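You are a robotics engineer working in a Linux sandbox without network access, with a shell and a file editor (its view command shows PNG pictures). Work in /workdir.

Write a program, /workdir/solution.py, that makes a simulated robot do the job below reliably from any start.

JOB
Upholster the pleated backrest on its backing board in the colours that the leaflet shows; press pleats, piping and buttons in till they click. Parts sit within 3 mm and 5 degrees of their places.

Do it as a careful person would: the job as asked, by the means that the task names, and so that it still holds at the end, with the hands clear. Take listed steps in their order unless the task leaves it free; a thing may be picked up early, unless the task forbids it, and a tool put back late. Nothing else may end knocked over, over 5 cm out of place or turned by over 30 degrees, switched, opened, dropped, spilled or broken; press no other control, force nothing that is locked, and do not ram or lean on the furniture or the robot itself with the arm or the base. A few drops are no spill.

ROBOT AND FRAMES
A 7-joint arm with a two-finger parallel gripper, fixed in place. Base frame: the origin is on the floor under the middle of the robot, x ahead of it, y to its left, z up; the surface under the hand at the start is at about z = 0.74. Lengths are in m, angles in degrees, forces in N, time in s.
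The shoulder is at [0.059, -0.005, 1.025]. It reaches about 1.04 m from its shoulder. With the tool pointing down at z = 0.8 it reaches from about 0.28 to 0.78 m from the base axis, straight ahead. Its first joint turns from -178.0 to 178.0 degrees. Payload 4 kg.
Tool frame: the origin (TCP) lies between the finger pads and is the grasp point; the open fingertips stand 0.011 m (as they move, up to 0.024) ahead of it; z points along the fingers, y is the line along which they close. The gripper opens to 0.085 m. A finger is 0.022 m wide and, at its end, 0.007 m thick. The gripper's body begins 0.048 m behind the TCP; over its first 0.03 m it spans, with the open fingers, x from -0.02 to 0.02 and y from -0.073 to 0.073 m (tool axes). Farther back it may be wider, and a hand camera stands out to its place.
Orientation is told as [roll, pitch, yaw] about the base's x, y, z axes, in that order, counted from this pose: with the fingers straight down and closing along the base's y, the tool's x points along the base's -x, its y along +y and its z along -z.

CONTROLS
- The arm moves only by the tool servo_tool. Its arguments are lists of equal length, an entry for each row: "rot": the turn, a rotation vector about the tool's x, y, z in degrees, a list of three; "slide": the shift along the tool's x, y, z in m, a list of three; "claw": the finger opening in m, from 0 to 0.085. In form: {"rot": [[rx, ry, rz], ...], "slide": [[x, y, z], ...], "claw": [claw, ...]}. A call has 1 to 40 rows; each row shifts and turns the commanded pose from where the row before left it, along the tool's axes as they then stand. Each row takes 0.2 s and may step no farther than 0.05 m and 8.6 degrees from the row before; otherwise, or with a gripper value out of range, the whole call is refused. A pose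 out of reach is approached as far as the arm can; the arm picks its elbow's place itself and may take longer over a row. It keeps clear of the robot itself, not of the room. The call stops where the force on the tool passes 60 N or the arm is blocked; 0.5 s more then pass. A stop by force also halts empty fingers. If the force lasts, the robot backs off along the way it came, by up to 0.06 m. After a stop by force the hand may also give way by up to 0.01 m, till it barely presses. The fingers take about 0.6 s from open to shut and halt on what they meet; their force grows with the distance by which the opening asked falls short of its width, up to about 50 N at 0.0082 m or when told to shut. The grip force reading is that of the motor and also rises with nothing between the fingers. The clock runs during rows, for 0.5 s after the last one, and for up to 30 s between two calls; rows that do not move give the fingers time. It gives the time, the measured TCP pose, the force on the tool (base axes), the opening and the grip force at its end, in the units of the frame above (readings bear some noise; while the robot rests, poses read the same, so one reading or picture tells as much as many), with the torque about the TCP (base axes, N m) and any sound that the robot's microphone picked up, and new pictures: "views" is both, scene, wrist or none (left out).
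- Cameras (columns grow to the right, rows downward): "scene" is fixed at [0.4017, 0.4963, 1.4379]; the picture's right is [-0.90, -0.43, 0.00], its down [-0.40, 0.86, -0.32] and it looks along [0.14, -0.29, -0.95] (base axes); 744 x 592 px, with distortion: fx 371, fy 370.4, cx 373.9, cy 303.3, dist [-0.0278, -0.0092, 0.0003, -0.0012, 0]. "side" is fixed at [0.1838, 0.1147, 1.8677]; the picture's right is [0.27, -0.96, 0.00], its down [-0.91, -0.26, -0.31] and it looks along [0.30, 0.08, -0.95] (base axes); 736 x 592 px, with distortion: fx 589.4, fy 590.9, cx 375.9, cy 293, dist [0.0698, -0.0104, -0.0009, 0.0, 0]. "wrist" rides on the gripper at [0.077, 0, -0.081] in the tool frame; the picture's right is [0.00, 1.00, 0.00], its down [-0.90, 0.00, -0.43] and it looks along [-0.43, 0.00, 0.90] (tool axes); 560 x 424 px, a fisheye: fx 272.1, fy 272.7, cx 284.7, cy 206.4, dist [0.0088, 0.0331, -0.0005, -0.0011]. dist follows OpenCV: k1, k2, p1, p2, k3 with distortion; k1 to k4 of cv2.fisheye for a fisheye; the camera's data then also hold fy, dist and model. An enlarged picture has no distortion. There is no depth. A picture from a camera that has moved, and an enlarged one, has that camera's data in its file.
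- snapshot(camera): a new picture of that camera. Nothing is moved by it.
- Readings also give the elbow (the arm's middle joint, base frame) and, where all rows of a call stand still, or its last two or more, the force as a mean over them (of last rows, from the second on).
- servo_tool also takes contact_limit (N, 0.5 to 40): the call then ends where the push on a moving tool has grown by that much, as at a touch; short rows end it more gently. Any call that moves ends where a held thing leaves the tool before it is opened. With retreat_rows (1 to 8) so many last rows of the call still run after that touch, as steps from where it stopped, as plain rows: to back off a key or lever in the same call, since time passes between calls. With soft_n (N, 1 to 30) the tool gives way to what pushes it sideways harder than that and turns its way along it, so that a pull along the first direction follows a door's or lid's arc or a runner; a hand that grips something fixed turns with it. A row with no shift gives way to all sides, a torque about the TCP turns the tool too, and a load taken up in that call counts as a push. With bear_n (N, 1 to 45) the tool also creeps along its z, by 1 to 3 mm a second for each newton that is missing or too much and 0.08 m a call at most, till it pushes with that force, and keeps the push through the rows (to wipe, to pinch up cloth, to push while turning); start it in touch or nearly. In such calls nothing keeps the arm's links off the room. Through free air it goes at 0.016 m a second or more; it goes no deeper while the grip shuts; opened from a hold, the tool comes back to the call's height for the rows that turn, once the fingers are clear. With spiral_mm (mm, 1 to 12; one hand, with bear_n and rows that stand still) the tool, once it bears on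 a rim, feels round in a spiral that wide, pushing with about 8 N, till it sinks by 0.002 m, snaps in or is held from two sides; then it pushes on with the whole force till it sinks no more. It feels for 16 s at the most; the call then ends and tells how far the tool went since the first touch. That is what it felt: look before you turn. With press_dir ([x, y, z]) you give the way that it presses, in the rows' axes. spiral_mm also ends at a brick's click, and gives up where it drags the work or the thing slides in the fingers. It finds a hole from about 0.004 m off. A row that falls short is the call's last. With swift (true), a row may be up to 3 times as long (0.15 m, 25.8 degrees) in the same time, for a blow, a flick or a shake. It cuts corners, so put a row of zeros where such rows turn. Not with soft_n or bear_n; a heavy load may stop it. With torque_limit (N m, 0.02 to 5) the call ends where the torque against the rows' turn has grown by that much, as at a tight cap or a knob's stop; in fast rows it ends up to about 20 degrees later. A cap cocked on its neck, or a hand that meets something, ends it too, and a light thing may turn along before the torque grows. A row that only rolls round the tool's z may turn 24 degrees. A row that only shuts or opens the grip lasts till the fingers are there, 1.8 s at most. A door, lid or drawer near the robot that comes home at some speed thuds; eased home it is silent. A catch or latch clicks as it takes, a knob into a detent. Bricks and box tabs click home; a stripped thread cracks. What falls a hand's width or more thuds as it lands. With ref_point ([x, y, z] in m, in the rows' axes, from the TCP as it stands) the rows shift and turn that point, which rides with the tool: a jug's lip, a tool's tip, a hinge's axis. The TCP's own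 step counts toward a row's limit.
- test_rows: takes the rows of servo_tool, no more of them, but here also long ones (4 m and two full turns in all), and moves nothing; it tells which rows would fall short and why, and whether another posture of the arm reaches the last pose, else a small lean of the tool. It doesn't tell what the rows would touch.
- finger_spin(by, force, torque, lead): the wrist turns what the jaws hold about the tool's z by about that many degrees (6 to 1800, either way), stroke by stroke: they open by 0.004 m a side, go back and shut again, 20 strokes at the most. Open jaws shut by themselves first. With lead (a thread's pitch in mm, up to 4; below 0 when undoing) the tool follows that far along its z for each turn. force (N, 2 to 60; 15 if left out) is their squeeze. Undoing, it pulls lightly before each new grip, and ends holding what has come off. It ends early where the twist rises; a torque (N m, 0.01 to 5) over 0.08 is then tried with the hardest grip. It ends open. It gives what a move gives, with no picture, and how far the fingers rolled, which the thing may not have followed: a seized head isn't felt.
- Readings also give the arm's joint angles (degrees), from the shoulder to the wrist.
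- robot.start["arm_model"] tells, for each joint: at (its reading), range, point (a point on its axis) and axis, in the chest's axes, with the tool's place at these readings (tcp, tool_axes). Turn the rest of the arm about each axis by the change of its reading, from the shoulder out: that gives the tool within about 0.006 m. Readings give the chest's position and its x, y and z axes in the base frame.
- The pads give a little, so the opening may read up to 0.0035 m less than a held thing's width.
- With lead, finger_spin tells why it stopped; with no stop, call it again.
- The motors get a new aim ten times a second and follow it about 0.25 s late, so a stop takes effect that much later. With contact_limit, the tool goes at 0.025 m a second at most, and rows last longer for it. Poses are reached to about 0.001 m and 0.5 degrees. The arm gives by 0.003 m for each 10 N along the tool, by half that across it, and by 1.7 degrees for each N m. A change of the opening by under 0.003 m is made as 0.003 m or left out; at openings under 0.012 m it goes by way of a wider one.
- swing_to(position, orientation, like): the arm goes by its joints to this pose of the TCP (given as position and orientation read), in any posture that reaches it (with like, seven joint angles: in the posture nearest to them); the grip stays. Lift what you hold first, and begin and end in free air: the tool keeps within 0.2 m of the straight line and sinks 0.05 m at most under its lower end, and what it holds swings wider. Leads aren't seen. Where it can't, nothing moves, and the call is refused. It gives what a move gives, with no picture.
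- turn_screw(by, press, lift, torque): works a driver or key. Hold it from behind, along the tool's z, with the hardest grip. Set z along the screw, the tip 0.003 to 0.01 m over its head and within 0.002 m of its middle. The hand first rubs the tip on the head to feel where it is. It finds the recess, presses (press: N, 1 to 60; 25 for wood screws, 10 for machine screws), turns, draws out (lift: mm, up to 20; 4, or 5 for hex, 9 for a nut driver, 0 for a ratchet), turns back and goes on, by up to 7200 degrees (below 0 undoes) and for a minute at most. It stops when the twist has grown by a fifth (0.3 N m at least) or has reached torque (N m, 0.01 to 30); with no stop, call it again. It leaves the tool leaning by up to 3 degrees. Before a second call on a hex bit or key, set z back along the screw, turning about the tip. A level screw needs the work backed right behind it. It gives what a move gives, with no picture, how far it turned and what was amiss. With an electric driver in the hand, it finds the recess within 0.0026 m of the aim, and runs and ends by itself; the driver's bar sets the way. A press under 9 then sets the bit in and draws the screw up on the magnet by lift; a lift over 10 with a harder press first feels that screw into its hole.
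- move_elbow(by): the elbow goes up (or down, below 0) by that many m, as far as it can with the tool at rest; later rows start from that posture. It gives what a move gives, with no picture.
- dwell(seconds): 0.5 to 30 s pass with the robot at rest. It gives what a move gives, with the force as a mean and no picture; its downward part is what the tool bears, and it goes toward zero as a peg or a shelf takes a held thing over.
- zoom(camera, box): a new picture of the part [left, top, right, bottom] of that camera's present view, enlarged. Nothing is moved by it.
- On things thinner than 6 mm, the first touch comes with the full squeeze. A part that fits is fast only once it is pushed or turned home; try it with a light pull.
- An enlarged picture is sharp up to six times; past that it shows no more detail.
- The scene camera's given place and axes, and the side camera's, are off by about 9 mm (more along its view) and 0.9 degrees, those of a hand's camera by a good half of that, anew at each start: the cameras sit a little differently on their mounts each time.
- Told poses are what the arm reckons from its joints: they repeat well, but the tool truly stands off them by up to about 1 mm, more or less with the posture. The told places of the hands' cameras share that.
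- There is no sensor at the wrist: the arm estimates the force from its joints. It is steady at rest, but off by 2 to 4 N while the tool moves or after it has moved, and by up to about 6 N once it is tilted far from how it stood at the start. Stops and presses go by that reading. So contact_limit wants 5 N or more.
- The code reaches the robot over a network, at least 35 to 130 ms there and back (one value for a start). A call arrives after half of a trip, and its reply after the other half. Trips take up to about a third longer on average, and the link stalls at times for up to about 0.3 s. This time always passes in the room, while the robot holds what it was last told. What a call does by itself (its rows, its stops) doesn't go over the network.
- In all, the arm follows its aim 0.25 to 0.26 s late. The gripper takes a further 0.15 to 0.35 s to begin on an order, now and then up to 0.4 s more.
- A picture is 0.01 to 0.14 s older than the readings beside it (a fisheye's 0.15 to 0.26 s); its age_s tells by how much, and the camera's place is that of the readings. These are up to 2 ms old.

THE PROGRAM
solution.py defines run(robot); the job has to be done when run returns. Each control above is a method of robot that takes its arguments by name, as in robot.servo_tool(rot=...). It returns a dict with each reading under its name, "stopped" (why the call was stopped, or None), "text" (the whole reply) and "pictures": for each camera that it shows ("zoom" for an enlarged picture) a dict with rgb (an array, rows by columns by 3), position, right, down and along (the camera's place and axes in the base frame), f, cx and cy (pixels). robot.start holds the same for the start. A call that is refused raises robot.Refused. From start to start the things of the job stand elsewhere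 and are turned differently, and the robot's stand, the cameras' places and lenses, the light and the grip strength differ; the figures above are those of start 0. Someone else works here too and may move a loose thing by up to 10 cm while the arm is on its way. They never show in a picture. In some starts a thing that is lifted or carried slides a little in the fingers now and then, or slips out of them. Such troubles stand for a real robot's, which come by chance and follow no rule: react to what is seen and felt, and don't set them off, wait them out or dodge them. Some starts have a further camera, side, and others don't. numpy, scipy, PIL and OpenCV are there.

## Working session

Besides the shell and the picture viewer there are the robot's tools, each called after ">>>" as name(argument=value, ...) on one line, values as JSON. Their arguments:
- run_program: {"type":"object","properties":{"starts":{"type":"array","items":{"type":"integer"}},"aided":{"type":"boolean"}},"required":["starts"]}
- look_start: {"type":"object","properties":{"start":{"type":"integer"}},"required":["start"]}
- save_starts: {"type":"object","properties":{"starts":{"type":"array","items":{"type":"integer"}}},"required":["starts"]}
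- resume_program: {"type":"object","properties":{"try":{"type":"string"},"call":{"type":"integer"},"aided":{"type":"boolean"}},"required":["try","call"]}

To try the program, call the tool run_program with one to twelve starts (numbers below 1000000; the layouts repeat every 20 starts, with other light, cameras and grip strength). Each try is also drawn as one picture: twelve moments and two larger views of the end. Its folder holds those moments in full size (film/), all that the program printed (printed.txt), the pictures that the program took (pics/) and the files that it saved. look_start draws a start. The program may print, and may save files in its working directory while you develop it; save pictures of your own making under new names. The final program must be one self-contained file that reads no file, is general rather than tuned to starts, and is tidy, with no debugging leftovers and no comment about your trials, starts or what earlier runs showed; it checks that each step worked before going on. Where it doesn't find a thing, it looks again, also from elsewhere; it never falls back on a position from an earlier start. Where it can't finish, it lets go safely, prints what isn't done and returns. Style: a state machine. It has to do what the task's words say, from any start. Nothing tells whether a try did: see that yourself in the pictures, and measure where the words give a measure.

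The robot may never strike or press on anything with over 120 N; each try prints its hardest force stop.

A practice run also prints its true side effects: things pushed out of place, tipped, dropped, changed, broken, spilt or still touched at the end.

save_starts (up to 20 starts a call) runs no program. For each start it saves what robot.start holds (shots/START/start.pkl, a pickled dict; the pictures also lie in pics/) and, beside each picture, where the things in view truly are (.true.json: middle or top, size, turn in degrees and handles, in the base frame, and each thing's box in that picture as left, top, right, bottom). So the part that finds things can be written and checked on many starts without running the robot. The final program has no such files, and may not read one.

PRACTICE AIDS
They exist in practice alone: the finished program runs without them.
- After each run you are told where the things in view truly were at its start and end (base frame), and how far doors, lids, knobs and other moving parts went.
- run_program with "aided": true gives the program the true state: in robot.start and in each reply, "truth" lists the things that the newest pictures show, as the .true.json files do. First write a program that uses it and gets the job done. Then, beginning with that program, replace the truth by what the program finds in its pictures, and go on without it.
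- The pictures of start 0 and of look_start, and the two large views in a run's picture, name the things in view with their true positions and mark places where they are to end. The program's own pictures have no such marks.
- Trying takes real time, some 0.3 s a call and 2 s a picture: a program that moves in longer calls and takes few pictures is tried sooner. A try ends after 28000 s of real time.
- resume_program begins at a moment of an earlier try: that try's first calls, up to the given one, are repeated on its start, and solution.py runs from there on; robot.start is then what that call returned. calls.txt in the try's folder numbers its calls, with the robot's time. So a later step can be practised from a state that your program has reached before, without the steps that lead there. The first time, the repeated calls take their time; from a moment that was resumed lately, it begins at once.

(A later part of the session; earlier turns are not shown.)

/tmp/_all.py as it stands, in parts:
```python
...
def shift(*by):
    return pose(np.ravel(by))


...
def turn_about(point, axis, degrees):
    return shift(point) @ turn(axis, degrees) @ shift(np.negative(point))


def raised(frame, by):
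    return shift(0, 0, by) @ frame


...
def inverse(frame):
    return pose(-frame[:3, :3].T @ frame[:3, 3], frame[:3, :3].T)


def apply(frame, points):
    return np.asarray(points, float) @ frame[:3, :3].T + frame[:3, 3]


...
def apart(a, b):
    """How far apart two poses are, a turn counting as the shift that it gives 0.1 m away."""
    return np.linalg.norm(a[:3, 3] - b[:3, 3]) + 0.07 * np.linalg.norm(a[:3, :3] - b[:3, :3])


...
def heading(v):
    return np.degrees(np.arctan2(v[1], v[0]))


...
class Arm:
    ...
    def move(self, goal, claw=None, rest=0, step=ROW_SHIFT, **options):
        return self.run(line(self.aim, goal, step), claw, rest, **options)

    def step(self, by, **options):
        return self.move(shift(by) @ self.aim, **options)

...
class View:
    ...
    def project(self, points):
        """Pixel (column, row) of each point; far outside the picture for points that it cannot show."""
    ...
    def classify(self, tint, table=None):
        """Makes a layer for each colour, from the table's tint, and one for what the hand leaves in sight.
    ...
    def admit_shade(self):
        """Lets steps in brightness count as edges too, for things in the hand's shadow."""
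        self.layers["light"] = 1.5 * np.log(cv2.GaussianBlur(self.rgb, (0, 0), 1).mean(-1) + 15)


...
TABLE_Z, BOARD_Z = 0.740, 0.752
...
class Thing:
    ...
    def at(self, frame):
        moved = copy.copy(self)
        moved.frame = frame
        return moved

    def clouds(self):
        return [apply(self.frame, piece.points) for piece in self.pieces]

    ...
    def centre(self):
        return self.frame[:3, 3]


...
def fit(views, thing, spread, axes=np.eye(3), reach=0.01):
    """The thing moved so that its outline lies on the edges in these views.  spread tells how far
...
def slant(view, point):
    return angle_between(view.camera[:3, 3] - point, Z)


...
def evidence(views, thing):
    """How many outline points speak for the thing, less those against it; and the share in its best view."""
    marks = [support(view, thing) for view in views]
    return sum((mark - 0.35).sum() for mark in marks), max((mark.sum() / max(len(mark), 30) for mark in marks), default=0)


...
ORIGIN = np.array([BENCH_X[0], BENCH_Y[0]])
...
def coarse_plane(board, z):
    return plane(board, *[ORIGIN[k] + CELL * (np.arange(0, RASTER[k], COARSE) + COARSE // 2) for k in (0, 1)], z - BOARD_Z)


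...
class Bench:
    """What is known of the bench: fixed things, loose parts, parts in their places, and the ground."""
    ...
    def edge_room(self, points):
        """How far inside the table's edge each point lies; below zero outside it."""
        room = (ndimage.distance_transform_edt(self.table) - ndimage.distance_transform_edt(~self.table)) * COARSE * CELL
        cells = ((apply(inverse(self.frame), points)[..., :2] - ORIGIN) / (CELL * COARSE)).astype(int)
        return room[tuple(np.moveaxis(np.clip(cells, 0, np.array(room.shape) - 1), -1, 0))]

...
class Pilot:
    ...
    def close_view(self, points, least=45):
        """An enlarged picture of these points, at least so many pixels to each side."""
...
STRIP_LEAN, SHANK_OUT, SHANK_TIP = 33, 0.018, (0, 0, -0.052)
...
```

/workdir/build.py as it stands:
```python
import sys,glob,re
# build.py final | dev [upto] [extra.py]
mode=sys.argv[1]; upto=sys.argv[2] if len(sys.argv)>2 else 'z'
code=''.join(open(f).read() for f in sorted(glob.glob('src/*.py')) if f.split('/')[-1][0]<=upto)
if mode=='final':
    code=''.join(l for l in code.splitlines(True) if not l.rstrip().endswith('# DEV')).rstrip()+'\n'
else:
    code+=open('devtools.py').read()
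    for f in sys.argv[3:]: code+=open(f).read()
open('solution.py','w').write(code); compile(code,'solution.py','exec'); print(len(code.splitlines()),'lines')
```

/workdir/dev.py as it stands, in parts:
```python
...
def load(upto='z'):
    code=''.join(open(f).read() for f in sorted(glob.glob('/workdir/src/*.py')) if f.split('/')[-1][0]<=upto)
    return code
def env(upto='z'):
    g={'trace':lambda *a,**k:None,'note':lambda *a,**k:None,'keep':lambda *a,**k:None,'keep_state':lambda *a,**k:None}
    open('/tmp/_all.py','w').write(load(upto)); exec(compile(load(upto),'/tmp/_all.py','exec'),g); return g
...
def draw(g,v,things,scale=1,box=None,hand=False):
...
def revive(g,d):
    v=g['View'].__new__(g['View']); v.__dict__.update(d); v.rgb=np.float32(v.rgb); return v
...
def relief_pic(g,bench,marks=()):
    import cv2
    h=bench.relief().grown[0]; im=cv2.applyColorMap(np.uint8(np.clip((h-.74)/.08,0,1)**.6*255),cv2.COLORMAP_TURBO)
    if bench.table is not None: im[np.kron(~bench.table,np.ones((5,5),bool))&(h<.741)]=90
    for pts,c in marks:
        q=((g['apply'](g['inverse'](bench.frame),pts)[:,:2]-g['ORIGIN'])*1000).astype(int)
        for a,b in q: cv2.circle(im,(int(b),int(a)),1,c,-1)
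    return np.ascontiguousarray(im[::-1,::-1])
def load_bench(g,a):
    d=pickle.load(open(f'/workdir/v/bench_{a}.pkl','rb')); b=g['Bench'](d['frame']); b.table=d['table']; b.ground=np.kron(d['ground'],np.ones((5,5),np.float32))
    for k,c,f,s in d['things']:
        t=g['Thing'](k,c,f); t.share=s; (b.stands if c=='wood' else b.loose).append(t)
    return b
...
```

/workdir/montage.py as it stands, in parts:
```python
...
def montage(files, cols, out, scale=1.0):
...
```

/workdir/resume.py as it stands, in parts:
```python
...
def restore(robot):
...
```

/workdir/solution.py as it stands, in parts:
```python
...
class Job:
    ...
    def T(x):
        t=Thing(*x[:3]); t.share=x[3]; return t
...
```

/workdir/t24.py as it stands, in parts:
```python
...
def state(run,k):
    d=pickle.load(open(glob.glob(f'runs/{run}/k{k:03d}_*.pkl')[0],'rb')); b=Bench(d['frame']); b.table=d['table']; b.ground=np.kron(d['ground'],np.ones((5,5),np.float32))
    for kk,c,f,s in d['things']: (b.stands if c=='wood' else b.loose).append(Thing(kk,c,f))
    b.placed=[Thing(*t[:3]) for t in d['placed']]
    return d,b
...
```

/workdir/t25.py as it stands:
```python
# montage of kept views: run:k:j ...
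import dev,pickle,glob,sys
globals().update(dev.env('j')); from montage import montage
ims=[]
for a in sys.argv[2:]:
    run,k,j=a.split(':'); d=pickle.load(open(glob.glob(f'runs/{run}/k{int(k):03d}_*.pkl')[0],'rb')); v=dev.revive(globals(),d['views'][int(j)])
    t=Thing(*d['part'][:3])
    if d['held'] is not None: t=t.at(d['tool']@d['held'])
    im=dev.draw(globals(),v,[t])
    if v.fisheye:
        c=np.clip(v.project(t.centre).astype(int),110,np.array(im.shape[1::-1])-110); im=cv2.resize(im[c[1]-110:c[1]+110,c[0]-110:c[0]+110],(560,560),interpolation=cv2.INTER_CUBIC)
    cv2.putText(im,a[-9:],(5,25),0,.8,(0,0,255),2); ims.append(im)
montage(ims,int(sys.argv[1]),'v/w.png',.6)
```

>>> resume_program(try="026_start29", call=419)

```text
start 29: the program ran to its end; ended at 909 s after 30 calls; force stops 0; side effects: rest button5 is still touched; picture: runs/027_start29/film.png
truly, at the start (base frame, m): vinyl bolster middle [0.479, -0.151, 0.76], turned -86.0 degrees; vinyl bolster middle [0.507, -0.23, 0.76], turned -89.0 degrees; vinyl pleat middle [0.365, 0.274, 0.758], turned 113.0 degrees; vinyl pleat middle [0.557, 0.419, 0.758], turned -86.0 degrees; vinyl pleat middle [0.377, 0.473, 0.758], turned -89.0 degrees; vinyl pleat middle [0.573, 0.344, 0.758], turned -94.0 degrees; vinyl pleat middle [0.392, 0.369, 0.758], turned -92.0 degrees; tufting button middle [0.521, 0.546, 0.747], turned 156.0 degrees; tufting button middle [0.546, 0.276, 0.747], turned 97.0 degrees; tufting button middle [0.664, 0.488, 0.748], turned 75.0 degrees; tufting button middle [0.323, 0.525, 0.748], turned -19.0 degrees; tufting button middle [0.586, 0.538, 0.747], turned 53.0 degrees; tufting button middle [0.483, 0.259, 0.747], turned 117.0 degrees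; piping strip middle [0.394, -0.306, 0.762], turned -90.0 degrees; piping strip middle [0.566, -0.306, 0.762], turned -90.0 degrees; piping strip middle [0.389, -0.412, 0.746], turned 77.0 degrees
truly, at the end (base frame, m): vinyl bolster middle [0.397, 0.08, 0.772], turned 0.0 degrees; vinyl bolster middle [0.593, 0.08, 0.772], turned 0.0 degrees; vinyl pleat middle [0.495, -0.044, 0.77], turned 90.0 degrees; vinyl pleat middle [0.495, 0.018, 0.77], turned -90.0 degrees; vinyl pleat middle [0.495, 0.08, 0.77], turned -90.0 degrees; vinyl pleat middle [0.495, 0.142, 0.77], turned -90.0 degrees; vinyl pleat middle [0.495, 0.204, 0.77], turned -90.0 degrees; tufting button middle [0.521, 0.546, 0.747], turned 156.0 degrees; tufting button middle [0.593, 0.08, 0.774], turned -122.0 degrees; tufting button middle [0.676, 0.487, 0.748], turned 0.0 degrees; tufting button middle [0.593, 0.18, 0.774], turned 15.0 degrees; tufting button middle [0.586, 0.538, 0.747], turned 53.0 degrees; tufting button middle [0.589, -0.03, 0.847], turned -127.0 degrees; piping strip middle [0.495, 0.111, 0.769], turned -90.0 degrees; piping strip middle [0.495, 0.173, 0.769], turned -90.0 degrees; piping strip middle [0.495, 0.049, 0.769], turned 90.0 degrees
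0 sank 37.5 t 6.9 [ -0.8  -2.2 -37.5] stopped in row 3: it sank and bears again, or is held from two sides; the commanded pose is now the measured one 0.0211 clock: 842.5 [-0.6  0.5  3.7]
1 sank 20.8 t 5.7 [  0.7   0.4 -20.9] stopped in row 3: it sank and bears again, or is held from two sides; the commanded pose is now the measured one 0.0211 clock: 853.7 [-0.9  1.1  3.5]
2 sank 3.4 t 16.8 [ 3.1 -2.9 -3.7] None 0.0211 clock: 876.0 [-0.9  4.5  7.7]
3 sank 12.2 t 14.4 [ -3.7 -10.5 -15.7] stopped in row 3: it sank and bears again, or is held from two sides; the commanded pose is now the measured one 0.0211 clock: 894.3 [-0.6  0.9  2.3]
4 sank 18.6 t 8.8 [ -1.3   5.9 -24.4] stopped in row 3: it sank and bears again, or is held from two sides; the commanded pose is now the measured one 0.0211 clock: 907.3 [-1.1  1.7  1.2]
```

View /workdir/runs/027_start29/m.png

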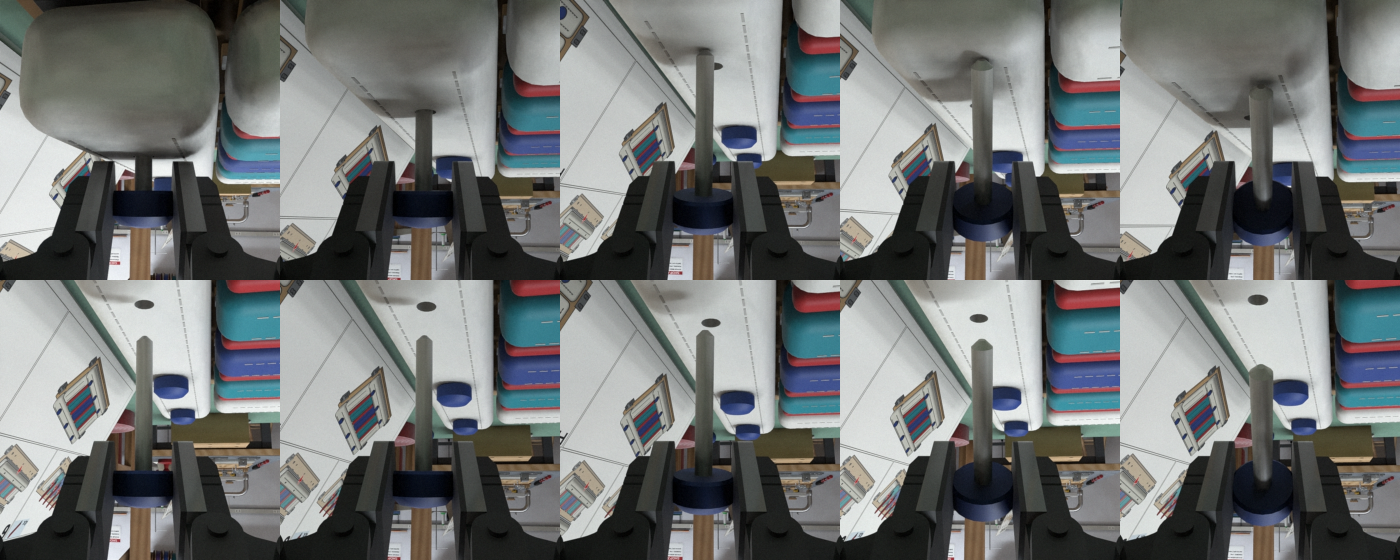

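```bash
cd /workdir; for r in runs/021_* runs/025_* runs/026_*; do echo -n "$(basename $r): "; awk '/^== insert_button/{on=1;n=0;s="";next} on&&/^==|^TROUBLE/{printf "[%s%s] ", s, ($1=="TROUBLE"?"X":""); on=0} on&&/touch/{split($0,a,"]"); split(a[1],b,","); s=s sprintf("%.1f ",(b[3]-0.8)*1000)} on&&/^tip/{s=s "|"}' $r/log.txt; echo; done
```

```text
021_start17: [] [] [53.8 53.3 |55.3 55.2 |] [] [] [55.1 55.0 |53.1 ] 
021_start5: [] [] [] [53.6 ] [] [] 
021_start7: [] [|||] [] [] [] [] 
025_start21: [] [] [] [] [] [] 
025_start22: [] [] [52.9 ] [] [] [] 
025_start23: [] [] [] [53.9 ] [] [] 
025_start24: [] [] [] [] [] 
026_start26: [] [] [] [] [] [] 
026_start28: [] [51.2 ] [] [49.8 ] [] [] 
026_start29: [] [] [50.7 50.3 |52.6 52.4 |52.1 52.2 |52.1 52.1 |X] [] [] [] 
026_start30: [] [] [] [] [54.7 54.7 |54.5 54.5 |] [49.6 ] 
026_start32: [] [52.7 ] [] [] [] [] 
026_start36: [X] [64.5 64.5 |63.9 63.9 |63.3 63.3 |63.1 63.1 |X] [65.7 65.7 |65.1 65.1 |64.9 64.7 |64.0 63.5 |X] [] [] [] [] 
```

```bash
cd /workdir; cat > x3.py <<'EOF'
def run(robot):
    job=restore(robot); arm=job.arm; arm.claw=0; P=job.pilot
    base=shift(-0.0008,-0.0022,0)@arm.tool; ims=[]
    def shot():
        v=P.close_view(apply(arm.tool,[[0.05,0,0.05],[-0.01,0,0.0]]),80); ims.append(v.rgb.astype(np.uint8))
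    arm.step(0.006*Z)
    for lim in (6,14):
      for axis in (X,Y):
        out=[]
        for d in (-5,-3.5,-2.5,-1.8,-1.2,-0.6,0,0.6,1.2,1.8,2.5,3.5,5):
            if lim>6 and abs(d) in (0,0.6,5,3.5): continue
            g=shift(axis*d/1000)@base
            arm.run([raised(arm.aim,base[2,3]+0.005-arm.aim[2,3]),raised(g,0.005)],rest=2)
            arm.move(raised(g,-0.012),step=0.005,contact_limit=lim)
            e=(arm.tool[:3,3]-base[:3,3])*1000
            out.append(f"{d}:({e[0]:.1f},{e[1]:.1f},{e[2]:.1f})")
        print(lim,axis,' '.join(out))
        arm.run([raised(arm.aim,base[2,3]+0.005-arm.aim[2,3])],rest=2); shot()
    cv2.imwrite('m.png',np.hstack([cv2.resize(i,(280,280)) for i in ims])[...,::-1])
EOF
python3 resume.py 026_start29 66 x3.py
```

```text
(no output)
```

>>> resume_program(try="026_start29", call=419)

```text
start 29: the program ran to its end; ended at 952 s after 85 calls; force stops 0; side effects: rest button5 is still touched; picture: runs/028_start29/film.png
truly, at the start (base frame, m): vinyl bolster middle [0.479, -0.151, 0.76], turned -86.0 degrees; vinyl bolster middle [0.507, -0.23, 0.76], turned -89.0 degrees; vinyl pleat middle [0.365, 0.274, 0.758], turned 113.0 degrees; vinyl pleat middle [0.557, 0.419, 0.758], turned -86.0 degrees; vinyl pleat middle [0.377, 0.473, 0.758], turned -89.0 degrees; vinyl pleat middle [0.573, 0.344, 0.758], turned -94.0 degrees; vinyl pleat middle [0.392, 0.369, 0.758], turned -92.0 degrees; tufting button middle [0.521, 0.546, 0.747], turned 156.0 degrees; tufting button middle [0.546, 0.276, 0.747], turned 97.0 degrees; tufting button middle [0.664, 0.488, 0.748], turned 75.0 degrees; tufting button middle [0.323, 0.525, 0.748], turned -19.0 degrees; tufting button middle [0.586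, 0.538, 0.747], turned 53.0 degrees; tufting button middle [0.483, 0.259, 0.747], turned 117.0 degrees; piping strip middle [0.394, -0.306, 0.762], turned -90.0 degrees; piping strip middle [0.566, -0.306, 0.762], turned -90.0 degrees; piping strip middle [0.389, -0.412, 0.746], turned 77.0 degrees
truly, at the end (base frame, m): vinyl bolster middle [0.397, 0.08, 0.772], turned 0.0 degrees; vinyl bolster middle [0.592, 0.08, 0.772], turned 0.0 degrees; vinyl pleat middle [0.495, -0.044, 0.77], turned 90.0 degrees; vinyl pleat middle [0.495, 0.018, 0.77], turned -90.0 degrees; vinyl pleat middle [0.495, 0.08, 0.77], turned -90.0 degrees; vinyl pleat middle [0.495, 0.142, 0.77], turned -90.0 degrees; vinyl pleat middle [0.495, 0.204, 0.77], turned -90.0 degrees; tufting button middle [0.521, 0.546, 0.747], turned 156.0 degrees; tufting button middle [0.593, 0.08, 0.774], turned -122.0 degrees; tufting button middle [0.676, 0.487, 0.748], turned 0.0 degrees; tufting button middle [0.593, 0.18, 0.774], turned 15.0 degrees; tufting button middle [0.586, 0.538, 0.747], turned 53.0 degrees; tufting button middle [0.592, -0.017, 0.827], turned -114.0 degrees; piping strip middle [0.495, 0.111, 0.769], turned -90.0 degrees; piping strip middle [0.495, 0.173, 0.769], turned -90.0 degrees; piping strip middle [0.495, 0.049, 0.769], turned 90.0 degrees
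6 [1. 0. 0.] -5:(-5.0,0.4,0.0) -3.5:(-3.6,-0.4,-0.1) -2.5:(-2.4,0.3,-0.1) -1.8:(-1.8,0.1,0.1) -1.2:(-1.0,-0.1,-12.2) -0.6:(-0.5,-0.3,-11.7) 0:(-0.2,0.2,-12.2) 0.6:(0.7,0.2,-12.3) 1.2:(1.2,-0.4,-2.3) 1.8:(2.0,0.1,-2.0) 2.5:(2.1,0.0,-1.8) 3.5:(3.9,0.5,-0.3) 5:(5.3,-0.3,0.0)
6 [0. 1. 0.] -5:(-0.3,-5.2,-0.2) -3.5:(0.4,-3.8,-0.3) -2.5:(-0.2,-2.1,-12.3) -1.8:(0.1,-2.1,-11.6) -1.2:(0.4,-1.3,-11.4) -0.6:(0.1,-0.5,-11.3) 0:(-0.2,0.0,-11.8) 0.6:(0.5,0.3,-12.7) 1.2:(0.2,1.1,-2.5) 1.8:(0.2,1.7,-2.2) 2.5:(0.0,2.9,-1.6) 3.5:(-0.3,2.8,-1.4) 5:(0.2,5.5,-0.2)
14 [1. 0. 0.] -2.5:(-1.3,-0.4,-11.8) -1.8:(-1.6,0.2,-11.5) -1.2:(-1.3,-0.4,-12.2) 1.2:(0.6,-0.3,-2.3) 1.8:(2.1,-0.3,-1.8) 2.5:(2.0,0.2,-2.5)
14 [0. 1. 0.] -2.5:(0.0,-1.6,-11.8) -1.8:(0.3,-2.2,-12.0) -1.2:(0.1,-1.0,-11.6) 1.2:(-0.1,1.0,-1.8) 1.8:(0.0,1.8,-2.1) 2.5:(0.6,2.2,-11.8)
```

```bash
cd /workdir; export OMP_NUM_THREADS=1; cat > t26.py <<'EOF'
# in-hand button fits over the bolster: head-only evidence
import dev,pickle,glob,sys
globals().update(dev.env('k'))
for f in sorted(glob.glob('runs/02[156]_start*/k*_hand.pkl')):
    d=pickle.load(open(f,'rb'))
    if d['part'][0]!='button': continue
    if abs(apply(inverse(d['frame']),d['tool'][:3,3])[1])>0.14 or (d['tool']@d['held'])[2,2]<0.9: continue
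    v=dev.revive(globals(),d['views'][0]); b=Bench(d['frame']); v.classify(d['tint'],coarse_plane(b.frame,TABLE_Z)[d['table']]); v.admit_shade()
    thing=Thing(*d['part'][:3]).at(d['tool']@d['held']); view=v
    axes, pads = view.tool[:3, :3], apply(view.tool, 0.015 * Z)
    steady = fit([view], thing, (1.5, 0.5, 0.7, 3, 1, 1), axes, 0.004)
    starts = [np.eye(4)]+[shift(axes @ [x, 0, z]) for x in (-0.006, 0, 0.006) for z in (0, 0.007, 0.014)]
    starts += [turn_about(pads, axes[:, 1], swing) for swing in (-25, -12, 12, 25)]
    slid = max((fit([view], thing.at(start @ thing.frame), (6, 0.7, 5, 5, 8, 1.5), axes, 0.008) for start in starts), key=lambda other: evidence([view], other)[0] - 100 * apart(other.frame, thing.frame))
    def H(t):
        h=copy.copy(t); h.pieces=t.pieces[:1]; return evidence([view],h)[0]
    tip=lambda t: (axes.T@(apply(t.frame,SHANK_TIP)-apply(thing.frame,SHANK_TIP))*1000).round(1)
    e=[evidence([view],t)[0] for t in (thing,steady,slid)]
    if e[2]>1.05*e[1]+1 or np.abs(tip(steady)).max()>1.2: print(f[5:21],'all',np.round(e,1),'head',np.round([H(t) for t in (thing,steady,slid)],1),'tip',tip(steady),tip(slid),'*'*int(e[2]>1.1*e[1]+4))
EOF
python3 t26.py
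```

```text
021_start17/k061 all [29.9 30.7 35.2] head [12.5 16.2 17.3] tip [0.6 0.2 0.4] [-2.7  0.1  4.1] 
021_start17/k063 all [30.9 29.9 35.8] head [13.1 15.6 15.6] tip [ 1.  -0.1  0.1] [ 4.6  0.1 -3.3] 
021_start17/k079 all [28.8 33.6 38.7] head [15.8 16.2 17.5] tip [-1.   0.2  0.2] [-3.6  0.2  2.7] 
021_start17/k080 all [29.8 31.  35.8] head [16.2 16.2 17.3] tip [-0.1 -0.   0.1] [-4.   0.1  3.6] 
021_start7/k061_ all [33.3 32.7 37.7] head [16.4 16.7 16.6] tip [ 0.6 -0.1 -0.2] [ 3.1 -0.2 -2.4] 
021_start7/k080_ all [31.9 32.5 41. ] head [17.5 15.9 16.9] tip [-0.5 -0.6  0.3] [-3.6 -0.6  3.4] *
025_start22/k097 all [18.  28.  28.3] head [ 8.  16.9 16.9] tip [ 1.4  0.3 -0.2] [ 1.7  0.3 -1.1] 
025_start24/k052 all [34.6 34.6 37.5] head [17.5 17.5 17.5] tip [-0.1  0.   0.2] [-0.2 -0.   0.5] 
026_start29/k057 all [40.6 37.2 41.9] head [17.9 18.2 18.8] tip [-0.4 -0.4  0.2] [ 0.9 -0.3 -3.5] 
026_start29/k066 all [17.7 36.3 37.5] head [-1.3 16.2 18.2] tip [ 2.2  0.3 -0.5] [-1.6 -0.   4. ] 
026_start29/k068 all [36.9 33.2 39.8] head [17.1 16.9 18.2] tip [-0.2 -0.3 -0.4] [-3.7 -0.4  3.6] 
026_start29/k078 all [30.5 30.1 33. ] head [16.2 16.4 17.3] tip [-0.5  0.1  0.1] [-0.6  0.  -0.1] 
026_start30/k057 all [30.3 30.9 34.3] head [17.3 17.3 16.2] tip [ 0.7 -0.3 -0.1] [ 8.2  0.2 -1.8] 
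026_start30/k073 all [33.8 33.9 38. ] head [17.2 16.2 16.2] tip [ 0.1  0.1 -0.3] [ 2.7  0.3 -2.7] 
026_start30/k074 all [30.4 31.1 35.9] head [16.2 16.2 16.9] tip [ 0.4  0.  -0.3] [ 4.2  0.3 -4. ] 
026_start30/k075 all [30.9 31.  35.9] head [16.2 16.2 17.5] tip [-0.2 -0.1 -0.2] [ 3.9  0.1 -4.2] 
026_start32/k051 all [32.3 31.1 34.1] head [16.9 16.9 16.2] tip [ 0.4 -0.2 -0. ] [ 8.6  0.7 -2.5] 
026_start36/k052 all [17.4 17.5 19.5] head [17.4 17.5 19.5] tip [0.1 0.1 0. ] [-1.2  0.8 -1.7] 
026_start36/k056 all [13.8 14.8 21.9] head [16.2 16.2 15. ] tip [0.2 0.4 0. ] [ 9.1  0.7 -2.8] *
026_start36/k057 all [11.7 12.6 21.4] head [15. 15. 15.] tip [ 0.2 -1.2 -0. ] [ 4.1 -0.3 -1.7] *
026_start36/k060 all [15.9 21.6 23.9] head [14.9 15.6 15. ] tip [ 1.1 -0.2 -0.6] [ 3.7 -0.7 -3.8] 
026_start36/k064 all [19.1 18.9 26.6] head [16.1 15.7 15.6] tip [ 0.5 -0.2  0.2] [ 9.6 -0.3 -1.3] *
026_start36/k065 all [14.4 18.8 20.4] head [12.3 12.5 12.2] tip [ 1.8  0.4 -0.5] [ 2.7  0.7 -1. ] 
026_start36/k066 all [12.8 21.1 24. ] head [10.9 12.6 13.9] tip [ 1.3 -0.9 -0.6] [ 2.7 -0.6 -2.1] 
026_start36/k068 all [16.  17.8 21.7] head [11.6 10.4 14.1] tip [ 1.1  0.5 -0.4] [ 1.8  0.6 -1.4] 
```

```bash
cd /workdir; export OMP_NUM_THREADS=1; python3 t25.py 3 026_start36:51:0 026_start36:52:0 026_start36:56:0 026_start36:90:0 026_start36:90:1 026_start36:84:1; grep -E "^refit" runs/026_start36/log.txt | tail -2
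```

```text
refit button [0.443, 0.142, -0.036] up [0.988, -0.0, 0.156] z 0.7514 [[48.6, 0.9286], [19.1714, 0.5782]]
refit button [-0.356, 0.316, 0.0] up [0.988, -0.0, 0.155] z 0.7514 [[48.5261, 0.9277], [19.7583, 0.5852]]
```

View /workdir/v/w.png

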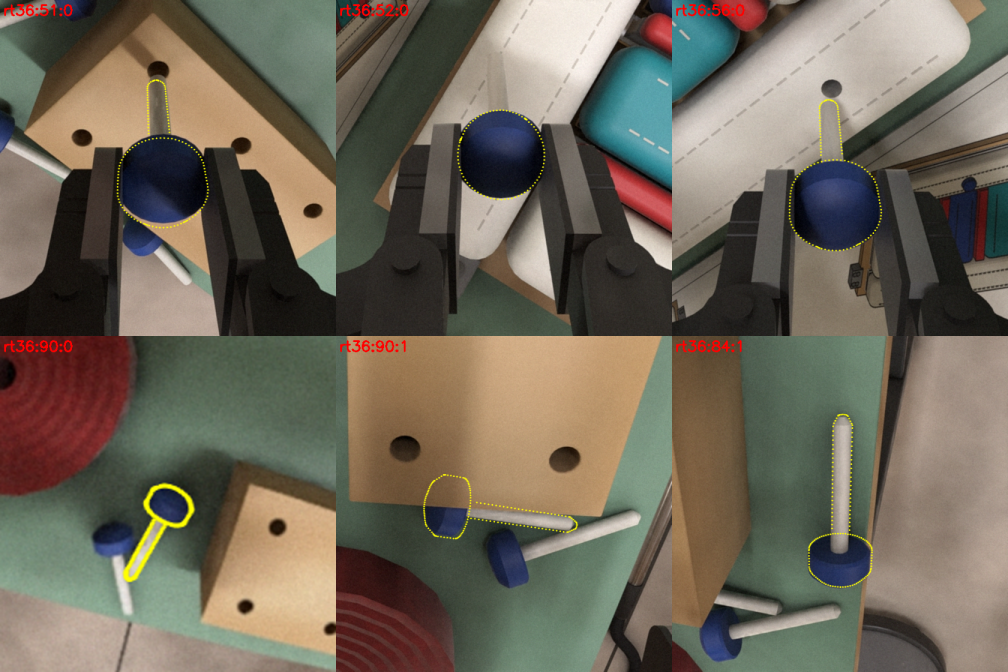

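```bash
cd /workdir; grep -v '^   e' runs/026_start36/log.txt | sed -n '/^keep 50 /,/^TROUBLE/p' | cut -c1-230; grep -A1 -E '^keep (55|63) ' runs/026_start36/log.txt | cut -c1-230
```

```text
keep 50 look 553.7
refit button [-1.5, 0.1, 0.1] up [0.0, 0.0, 1.0] z 0.7951 [[26.4722, 0.9015], [24.2, 0.7059]]
== choose
options [[1.2, 'place', 'button', [0.354, 0.467]], [-1.3, 'place', 'button', [0.312, 0.627]]]
STEP 6 place button [0.312, 0.627, 0.795] {'width': 0.022, 'give': 0.002, 'final': True, 'skew': 0, 'cost': 0.0, 'opening': 0.036} [0.0, 0.0, -1.0]
== grip
   > t559.0 [0.3119, 0.6274, 0.8363] [-0.2, -0.2, 179.8] F[-0.3, -0.2, -0.5] gap 0.0364 q[70, 62, 5, 43, -5, 76, -66] mean force: [-0.15, -0.2, -0.36]
   > t560.6 [0.312, 0.6273, 0.8154] [-0.2, -0.2, 179.8] F[-0.9, 0.9, 1.7] gap 0.0364 q[70, 63, 5, 44, -5, 73, -66] 
   > t561.8 [0.3121, 0.6274, 0.8157] [-0.2, -0.2, 179.8] F[-1.0, 1.3, 2.0] gap 0.0213 q[70, 63, 5, 44, -5, 73, -66] mean force: [-0.94, 1.15, 1.88]
   > t564.9 [0.312, 0.6276, 0.8705] [-0.2, -0.2, 179.8] F[-0.2, 0.6, 1.4] gap 0.0213 q[69, 60, 5, 39, -5, 80, -66] 
keep 51 hand 564.9
in hand button [[[0.75, 0.238, 0.404], [-0.6, 0.2, 0.0], [7.5, 0.5]], [[-1.3, 0.4, 4.1], [-1.1, -31.1, 0.1], [16.8, 0.9]]]
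== carry
   > t568.2 [0.4923, 0.4086, 0.8784] [-1.0, 30.9, 165.3] F[-0.7, 0.6, 1.1] gap 0.0213 q[74, 43, 27, 88, 16, 41, -81] mean force: [-0.94, 0.56, 1.22]
== insert_button
keep 52 hand 568.2
in hand button [[[0.192, 0.08, 0.072], [0.0, -0.1, -0.0], [17.6, 0.9]], [[0.689, 0.007, -0.47], [-1.0, -2.4, -0.1], [19.5, 1.0]]]
TROUBLE a bolster's hole is not where it should be
keep 55 hand 624.9
in hand button [[[0.167, 0.194, 0.14], [-0.0, 0.8, 0.0], [33.1, 1.0]], [[-0.9, 0.4, 1.4], [0.1, 1.4, -0.0], [33.4, 1.0]]]
--
keep 63 hand 714.5
in hand button [[[-0.009, 0.075, 0.057], [-0.5, 0.4, 0.0], [27.5, 0.9]], [[-1.4, 0.2, 1.9], [-0.3, 1.4, 0.0], [27.8, 0.9]]]
```

```bash
cd /workdir; export OMP_NUM_THREADS=1; cat > t27.py <<'EOF'
# relief picture around loose parts of a kept state + best view
import dev,pickle,glob,sys
from t24 import *
run,k=sys.argv[1],int(sys.argv[2]); d,b=state(run,k)
t=[t for t in b.loose if t.kind==(sys.argv[3] if len(sys.argv)>3 else 'button')][int(sys.argv[4]) if len(sys.argv)>4 else 0]
c=((apply(inverse(b.frame),t.centre)[:2]-ORIGIN)*1000).astype(int)
im=dev.relief_pic(globals(),b)[::-1,::-1]; im=np.pad(im,((150,150),(150,150),(0,0)))[c[0]:c[0]+300,c[1]:c[1]+300][::-1,::-1]
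ims=[cv2.resize(im,(560,560),interpolation=cv2.INTER_NEAREST)]
V=[dev.revive(globals(),v) for v in d['views']]
for v in sorted(V,key=lambda v:slant(v,t.centre))[:2]:
    im=dev.draw(globals(),v,[]); c=np.clip(v.project(t.centre).astype(int),110,np.array(im.shape[1::-1])-110); ims.append(cv2.resize(im[c[1]-110:c[1]+110,c[0]-110:c[0]+110],(560,560),interpolation=cv2.INTER_CUBIC))
montage(ims,3,'v/w.png',.8); print(t.centre,-t.frame[:3,2],b.edge_room(apply(t.frame,t.points)).min())
EOF
python3 t27.py 026_start29 86
```

```text
[0.5648785  0.54118602 0.75147744] [ 0.98408779 -0.08436013 -0.15637962] 0.025
```

View /workdir/v/w.png

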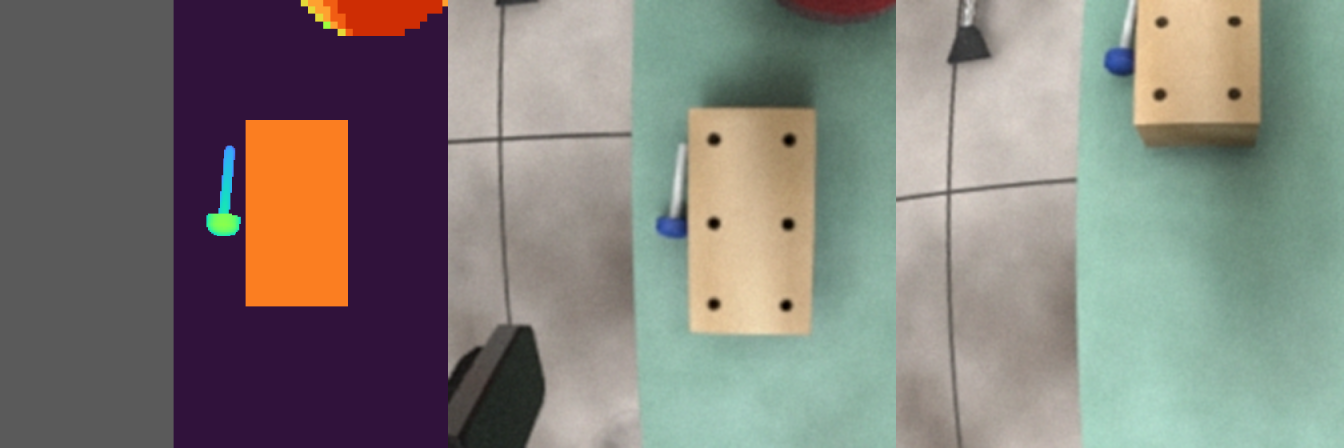

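```bash
cd /workdir; export OMP_NUM_THREADS=1; ls v/bench_* | tr '\n' ' '; cat t15.py; cat > t28.py <<'EOF'
import dev,pickle
globals().update(dev.env('k')); from montage import montage
im=np.full((700,1450,3),255,np.uint8)
def px(p): return (int(700-p[1]*1000),int(370-p[0]*1000))
for i in range(20):
    b=dev.load_bench(globals(),i); inv=inverse(b.frame)
    print(i,b.frame[:2,3].round(3),round(heading(b.frame[:3,0])),'holder r',[np.linalg.norm(t.centre[:2]).round(2) for t in b.stands],end=' | ' if i%2==0 else '\n')
    for t in b.stands+b.loose:
        if t.kind in('pleat','bolster'): col=(200,200,200)
        else: col={'button':(255,0,0),'strip':(0,0,255)}.get(t.kind,(0,150,200))
        for c in t.clouds()[:2 if t.kind=='button' else 1]:
            cv2.polylines(im,[cv2.convexHull(np.int32([px(p) for p in apply(inv,c)]))],True,col,1)
    c=np.argwhere(b.table)*.005+ORIGIN
    cv2.polylines(im,[cv2.convexHull(np.int32([px(p) for p in c]))],True,(0,160,0),1)
cv2.imwrite('v/w.png',im)
EOF
python3 t28.py
```

```text
v/bench_0.pkl v/bench_018_start13.pkl v/bench_018_start14.pkl v/bench_1.pkl v/bench_10.pkl v/bench_11.pkl v/bench_12.pkl v/bench_13.pkl v/bench_14.pkl v/bench_15.pkl v/bench_16.pkl v/bench_17.pkl v/bench_18.pkl v/bench_19.pkl v/bench_2.pkl v/bench_3.pkl v/bench_4.pkl v/bench_5.pkl v/bench_6.pkl v/bench_7.pkl v/bench_8.pkl v/bench_9.pkl v/bench_syn_start0.pkl v/bench_syn_start1.pkl v/bench_syn_start10.pkl v/bench_syn_start11.pkl v/bench_syn_start12.pkl v/bench_syn_start13.pkl v/bench_syn_start14.pkl v/bench_syn_start15.pkl v/bench_syn_start16.pkl v/bench_syn_start17.pkl v/bench_syn_start18.pkl v/bench_syn_start19.pkl v/bench_syn_start2.pkl v/bench_syn_start3.pkl v/bench_syn_start4.pkl v/bench_syn_start5.pkl v/bench_syn_start6.pkl v/bench_syn_start7.pkl v/bench_syn_start8.pkl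 v/bench_syn_start9.pkl import dev,pickle,sys,time
globals().update(dev.env('i'))
np.set_printoptions(precision=0,suppress=True,linewidth=170)
for a in sys.argv[1:]:
    a=a if '_' in a else 'syn_start'+a
    i=int(a.split('start')[-1])%20; bench=dev.load_bench(globals(),a); arm=dev.arm_of(globals(),i); t0=time.time(); out=''
    uv=lambda t:','.join(str(int(x)) for x in apply(inverse(bench.frame),t.centre)[:2]*1000)
    for place in places(bench.frame,['white','teal','blue','teal','white']):
        C=[t for t in bench.loose if (t.kind,t.colour)==(place.kind,place.colour)]
        if not C: continue
        P=[(p[0],p[1],t) for t in C for p in [plan_placing(bench.relief(t),arm,t,place)] if p]
        if P: c,g,t=min(P,key=lambda p:p[0]); out+=f' {place.kind[0]}{c:.1f}' if c>2.5 else '.'
        else:
            P=[(p[0],p[1],t) for t in C for p in [plan_taking(bench.relief(t),arm,t)] if p]
            if P:
                c,g,t=min(P,key=lambda p:p[0]); k=plan_parking(bench,arm,t,place,g)
                out+=f' <{uv(t) if c>4 else place.kind[0]} w{g.width*1000:.0f}s{g.skew} c{c:.1f}{"" if k else " NOPARK"}>'
            if not P or c>5:
                t=C[0] if not P else t; k=plan_pushing(bench,arm,t); out+=f' {{{uv(t)} PUSH {k and (round(float(k[0]),1),uv(k[3]))}}}'
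        bench.loose.remove(t); bench.placed.append(place)
    print(i,f'{time.time()-t0:.0f}s',out)
0 [0.577 0.194] 45 holder r [np.float64(0.64), np.float64(0.86)] | 1 [ 0.495 -0.22 ] 0 holder r [np.float64(0.6), np.float64(0.79)]
2 [0.505 0.265] 45 holder r [np.float64(0.67), np.float64(0.78)] | 3 [0.435 0.336] 45 holder r [np.float64(0.71), np.float64(0.71)]
4 [ 0.495 -0.02 ] 0 holder r [np.float64(0.69), np.float64(0.64)] | 5 [ 0.495 -0.02 ] 0 holder r [np.float64(0.69), np.float64(0.64)]
6 [ 0.545 -0.07 ] 0 holder r [np.float64(0.71), np.float64(0.71)] | 7 [ 0.495 -0.02 ] 0 holder r [np.float64(0.69), np.float64(0.64)]
8 [ 0.495 -0.22 ] 0 holder r [np.float64(0.6), np.float64(0.79)] | 9 [0.495 0.079] 0 holder r [np.float64(0.75), np.float64(0.58)]
10 [ 0.546 -0.17 ] 0 holder r [np.float64(0.67), np.float64(0.79)] | 11 [0.576 0.194] 45 holder r [np.float64(0.64), np.float64(0.86)]
12 [0.545 0.03 ] 0 holder r [np.float64(0.76), np.float64(0.65)] | 13 [ 0.335 -0.364] -45 holder r [np.float64(0.69), np.float64(0.64)]
14 [0.505 0.265] 45 holder r [np.float64(0.67), np.float64(0.78)] | 15 [ 0.596 -0.02 ] 0 holder r [np.float64(0.78), np.float64(0.72)]
16 [0.505 0.266] 45 holder r [np.float64(0.67), np.float64(0.78)] | 17 [ 0.495 -0.12 ] 0 holder r [np.float64(0.64), np.float64(0.71)]
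18 [0.435 0.336] 45 holder r [np.float64(0.71), np.float64(0.71)] | 19 [ 0.336 -0.364] -45 holder r [np.float64(0.69), np.float64(0.64)]
```

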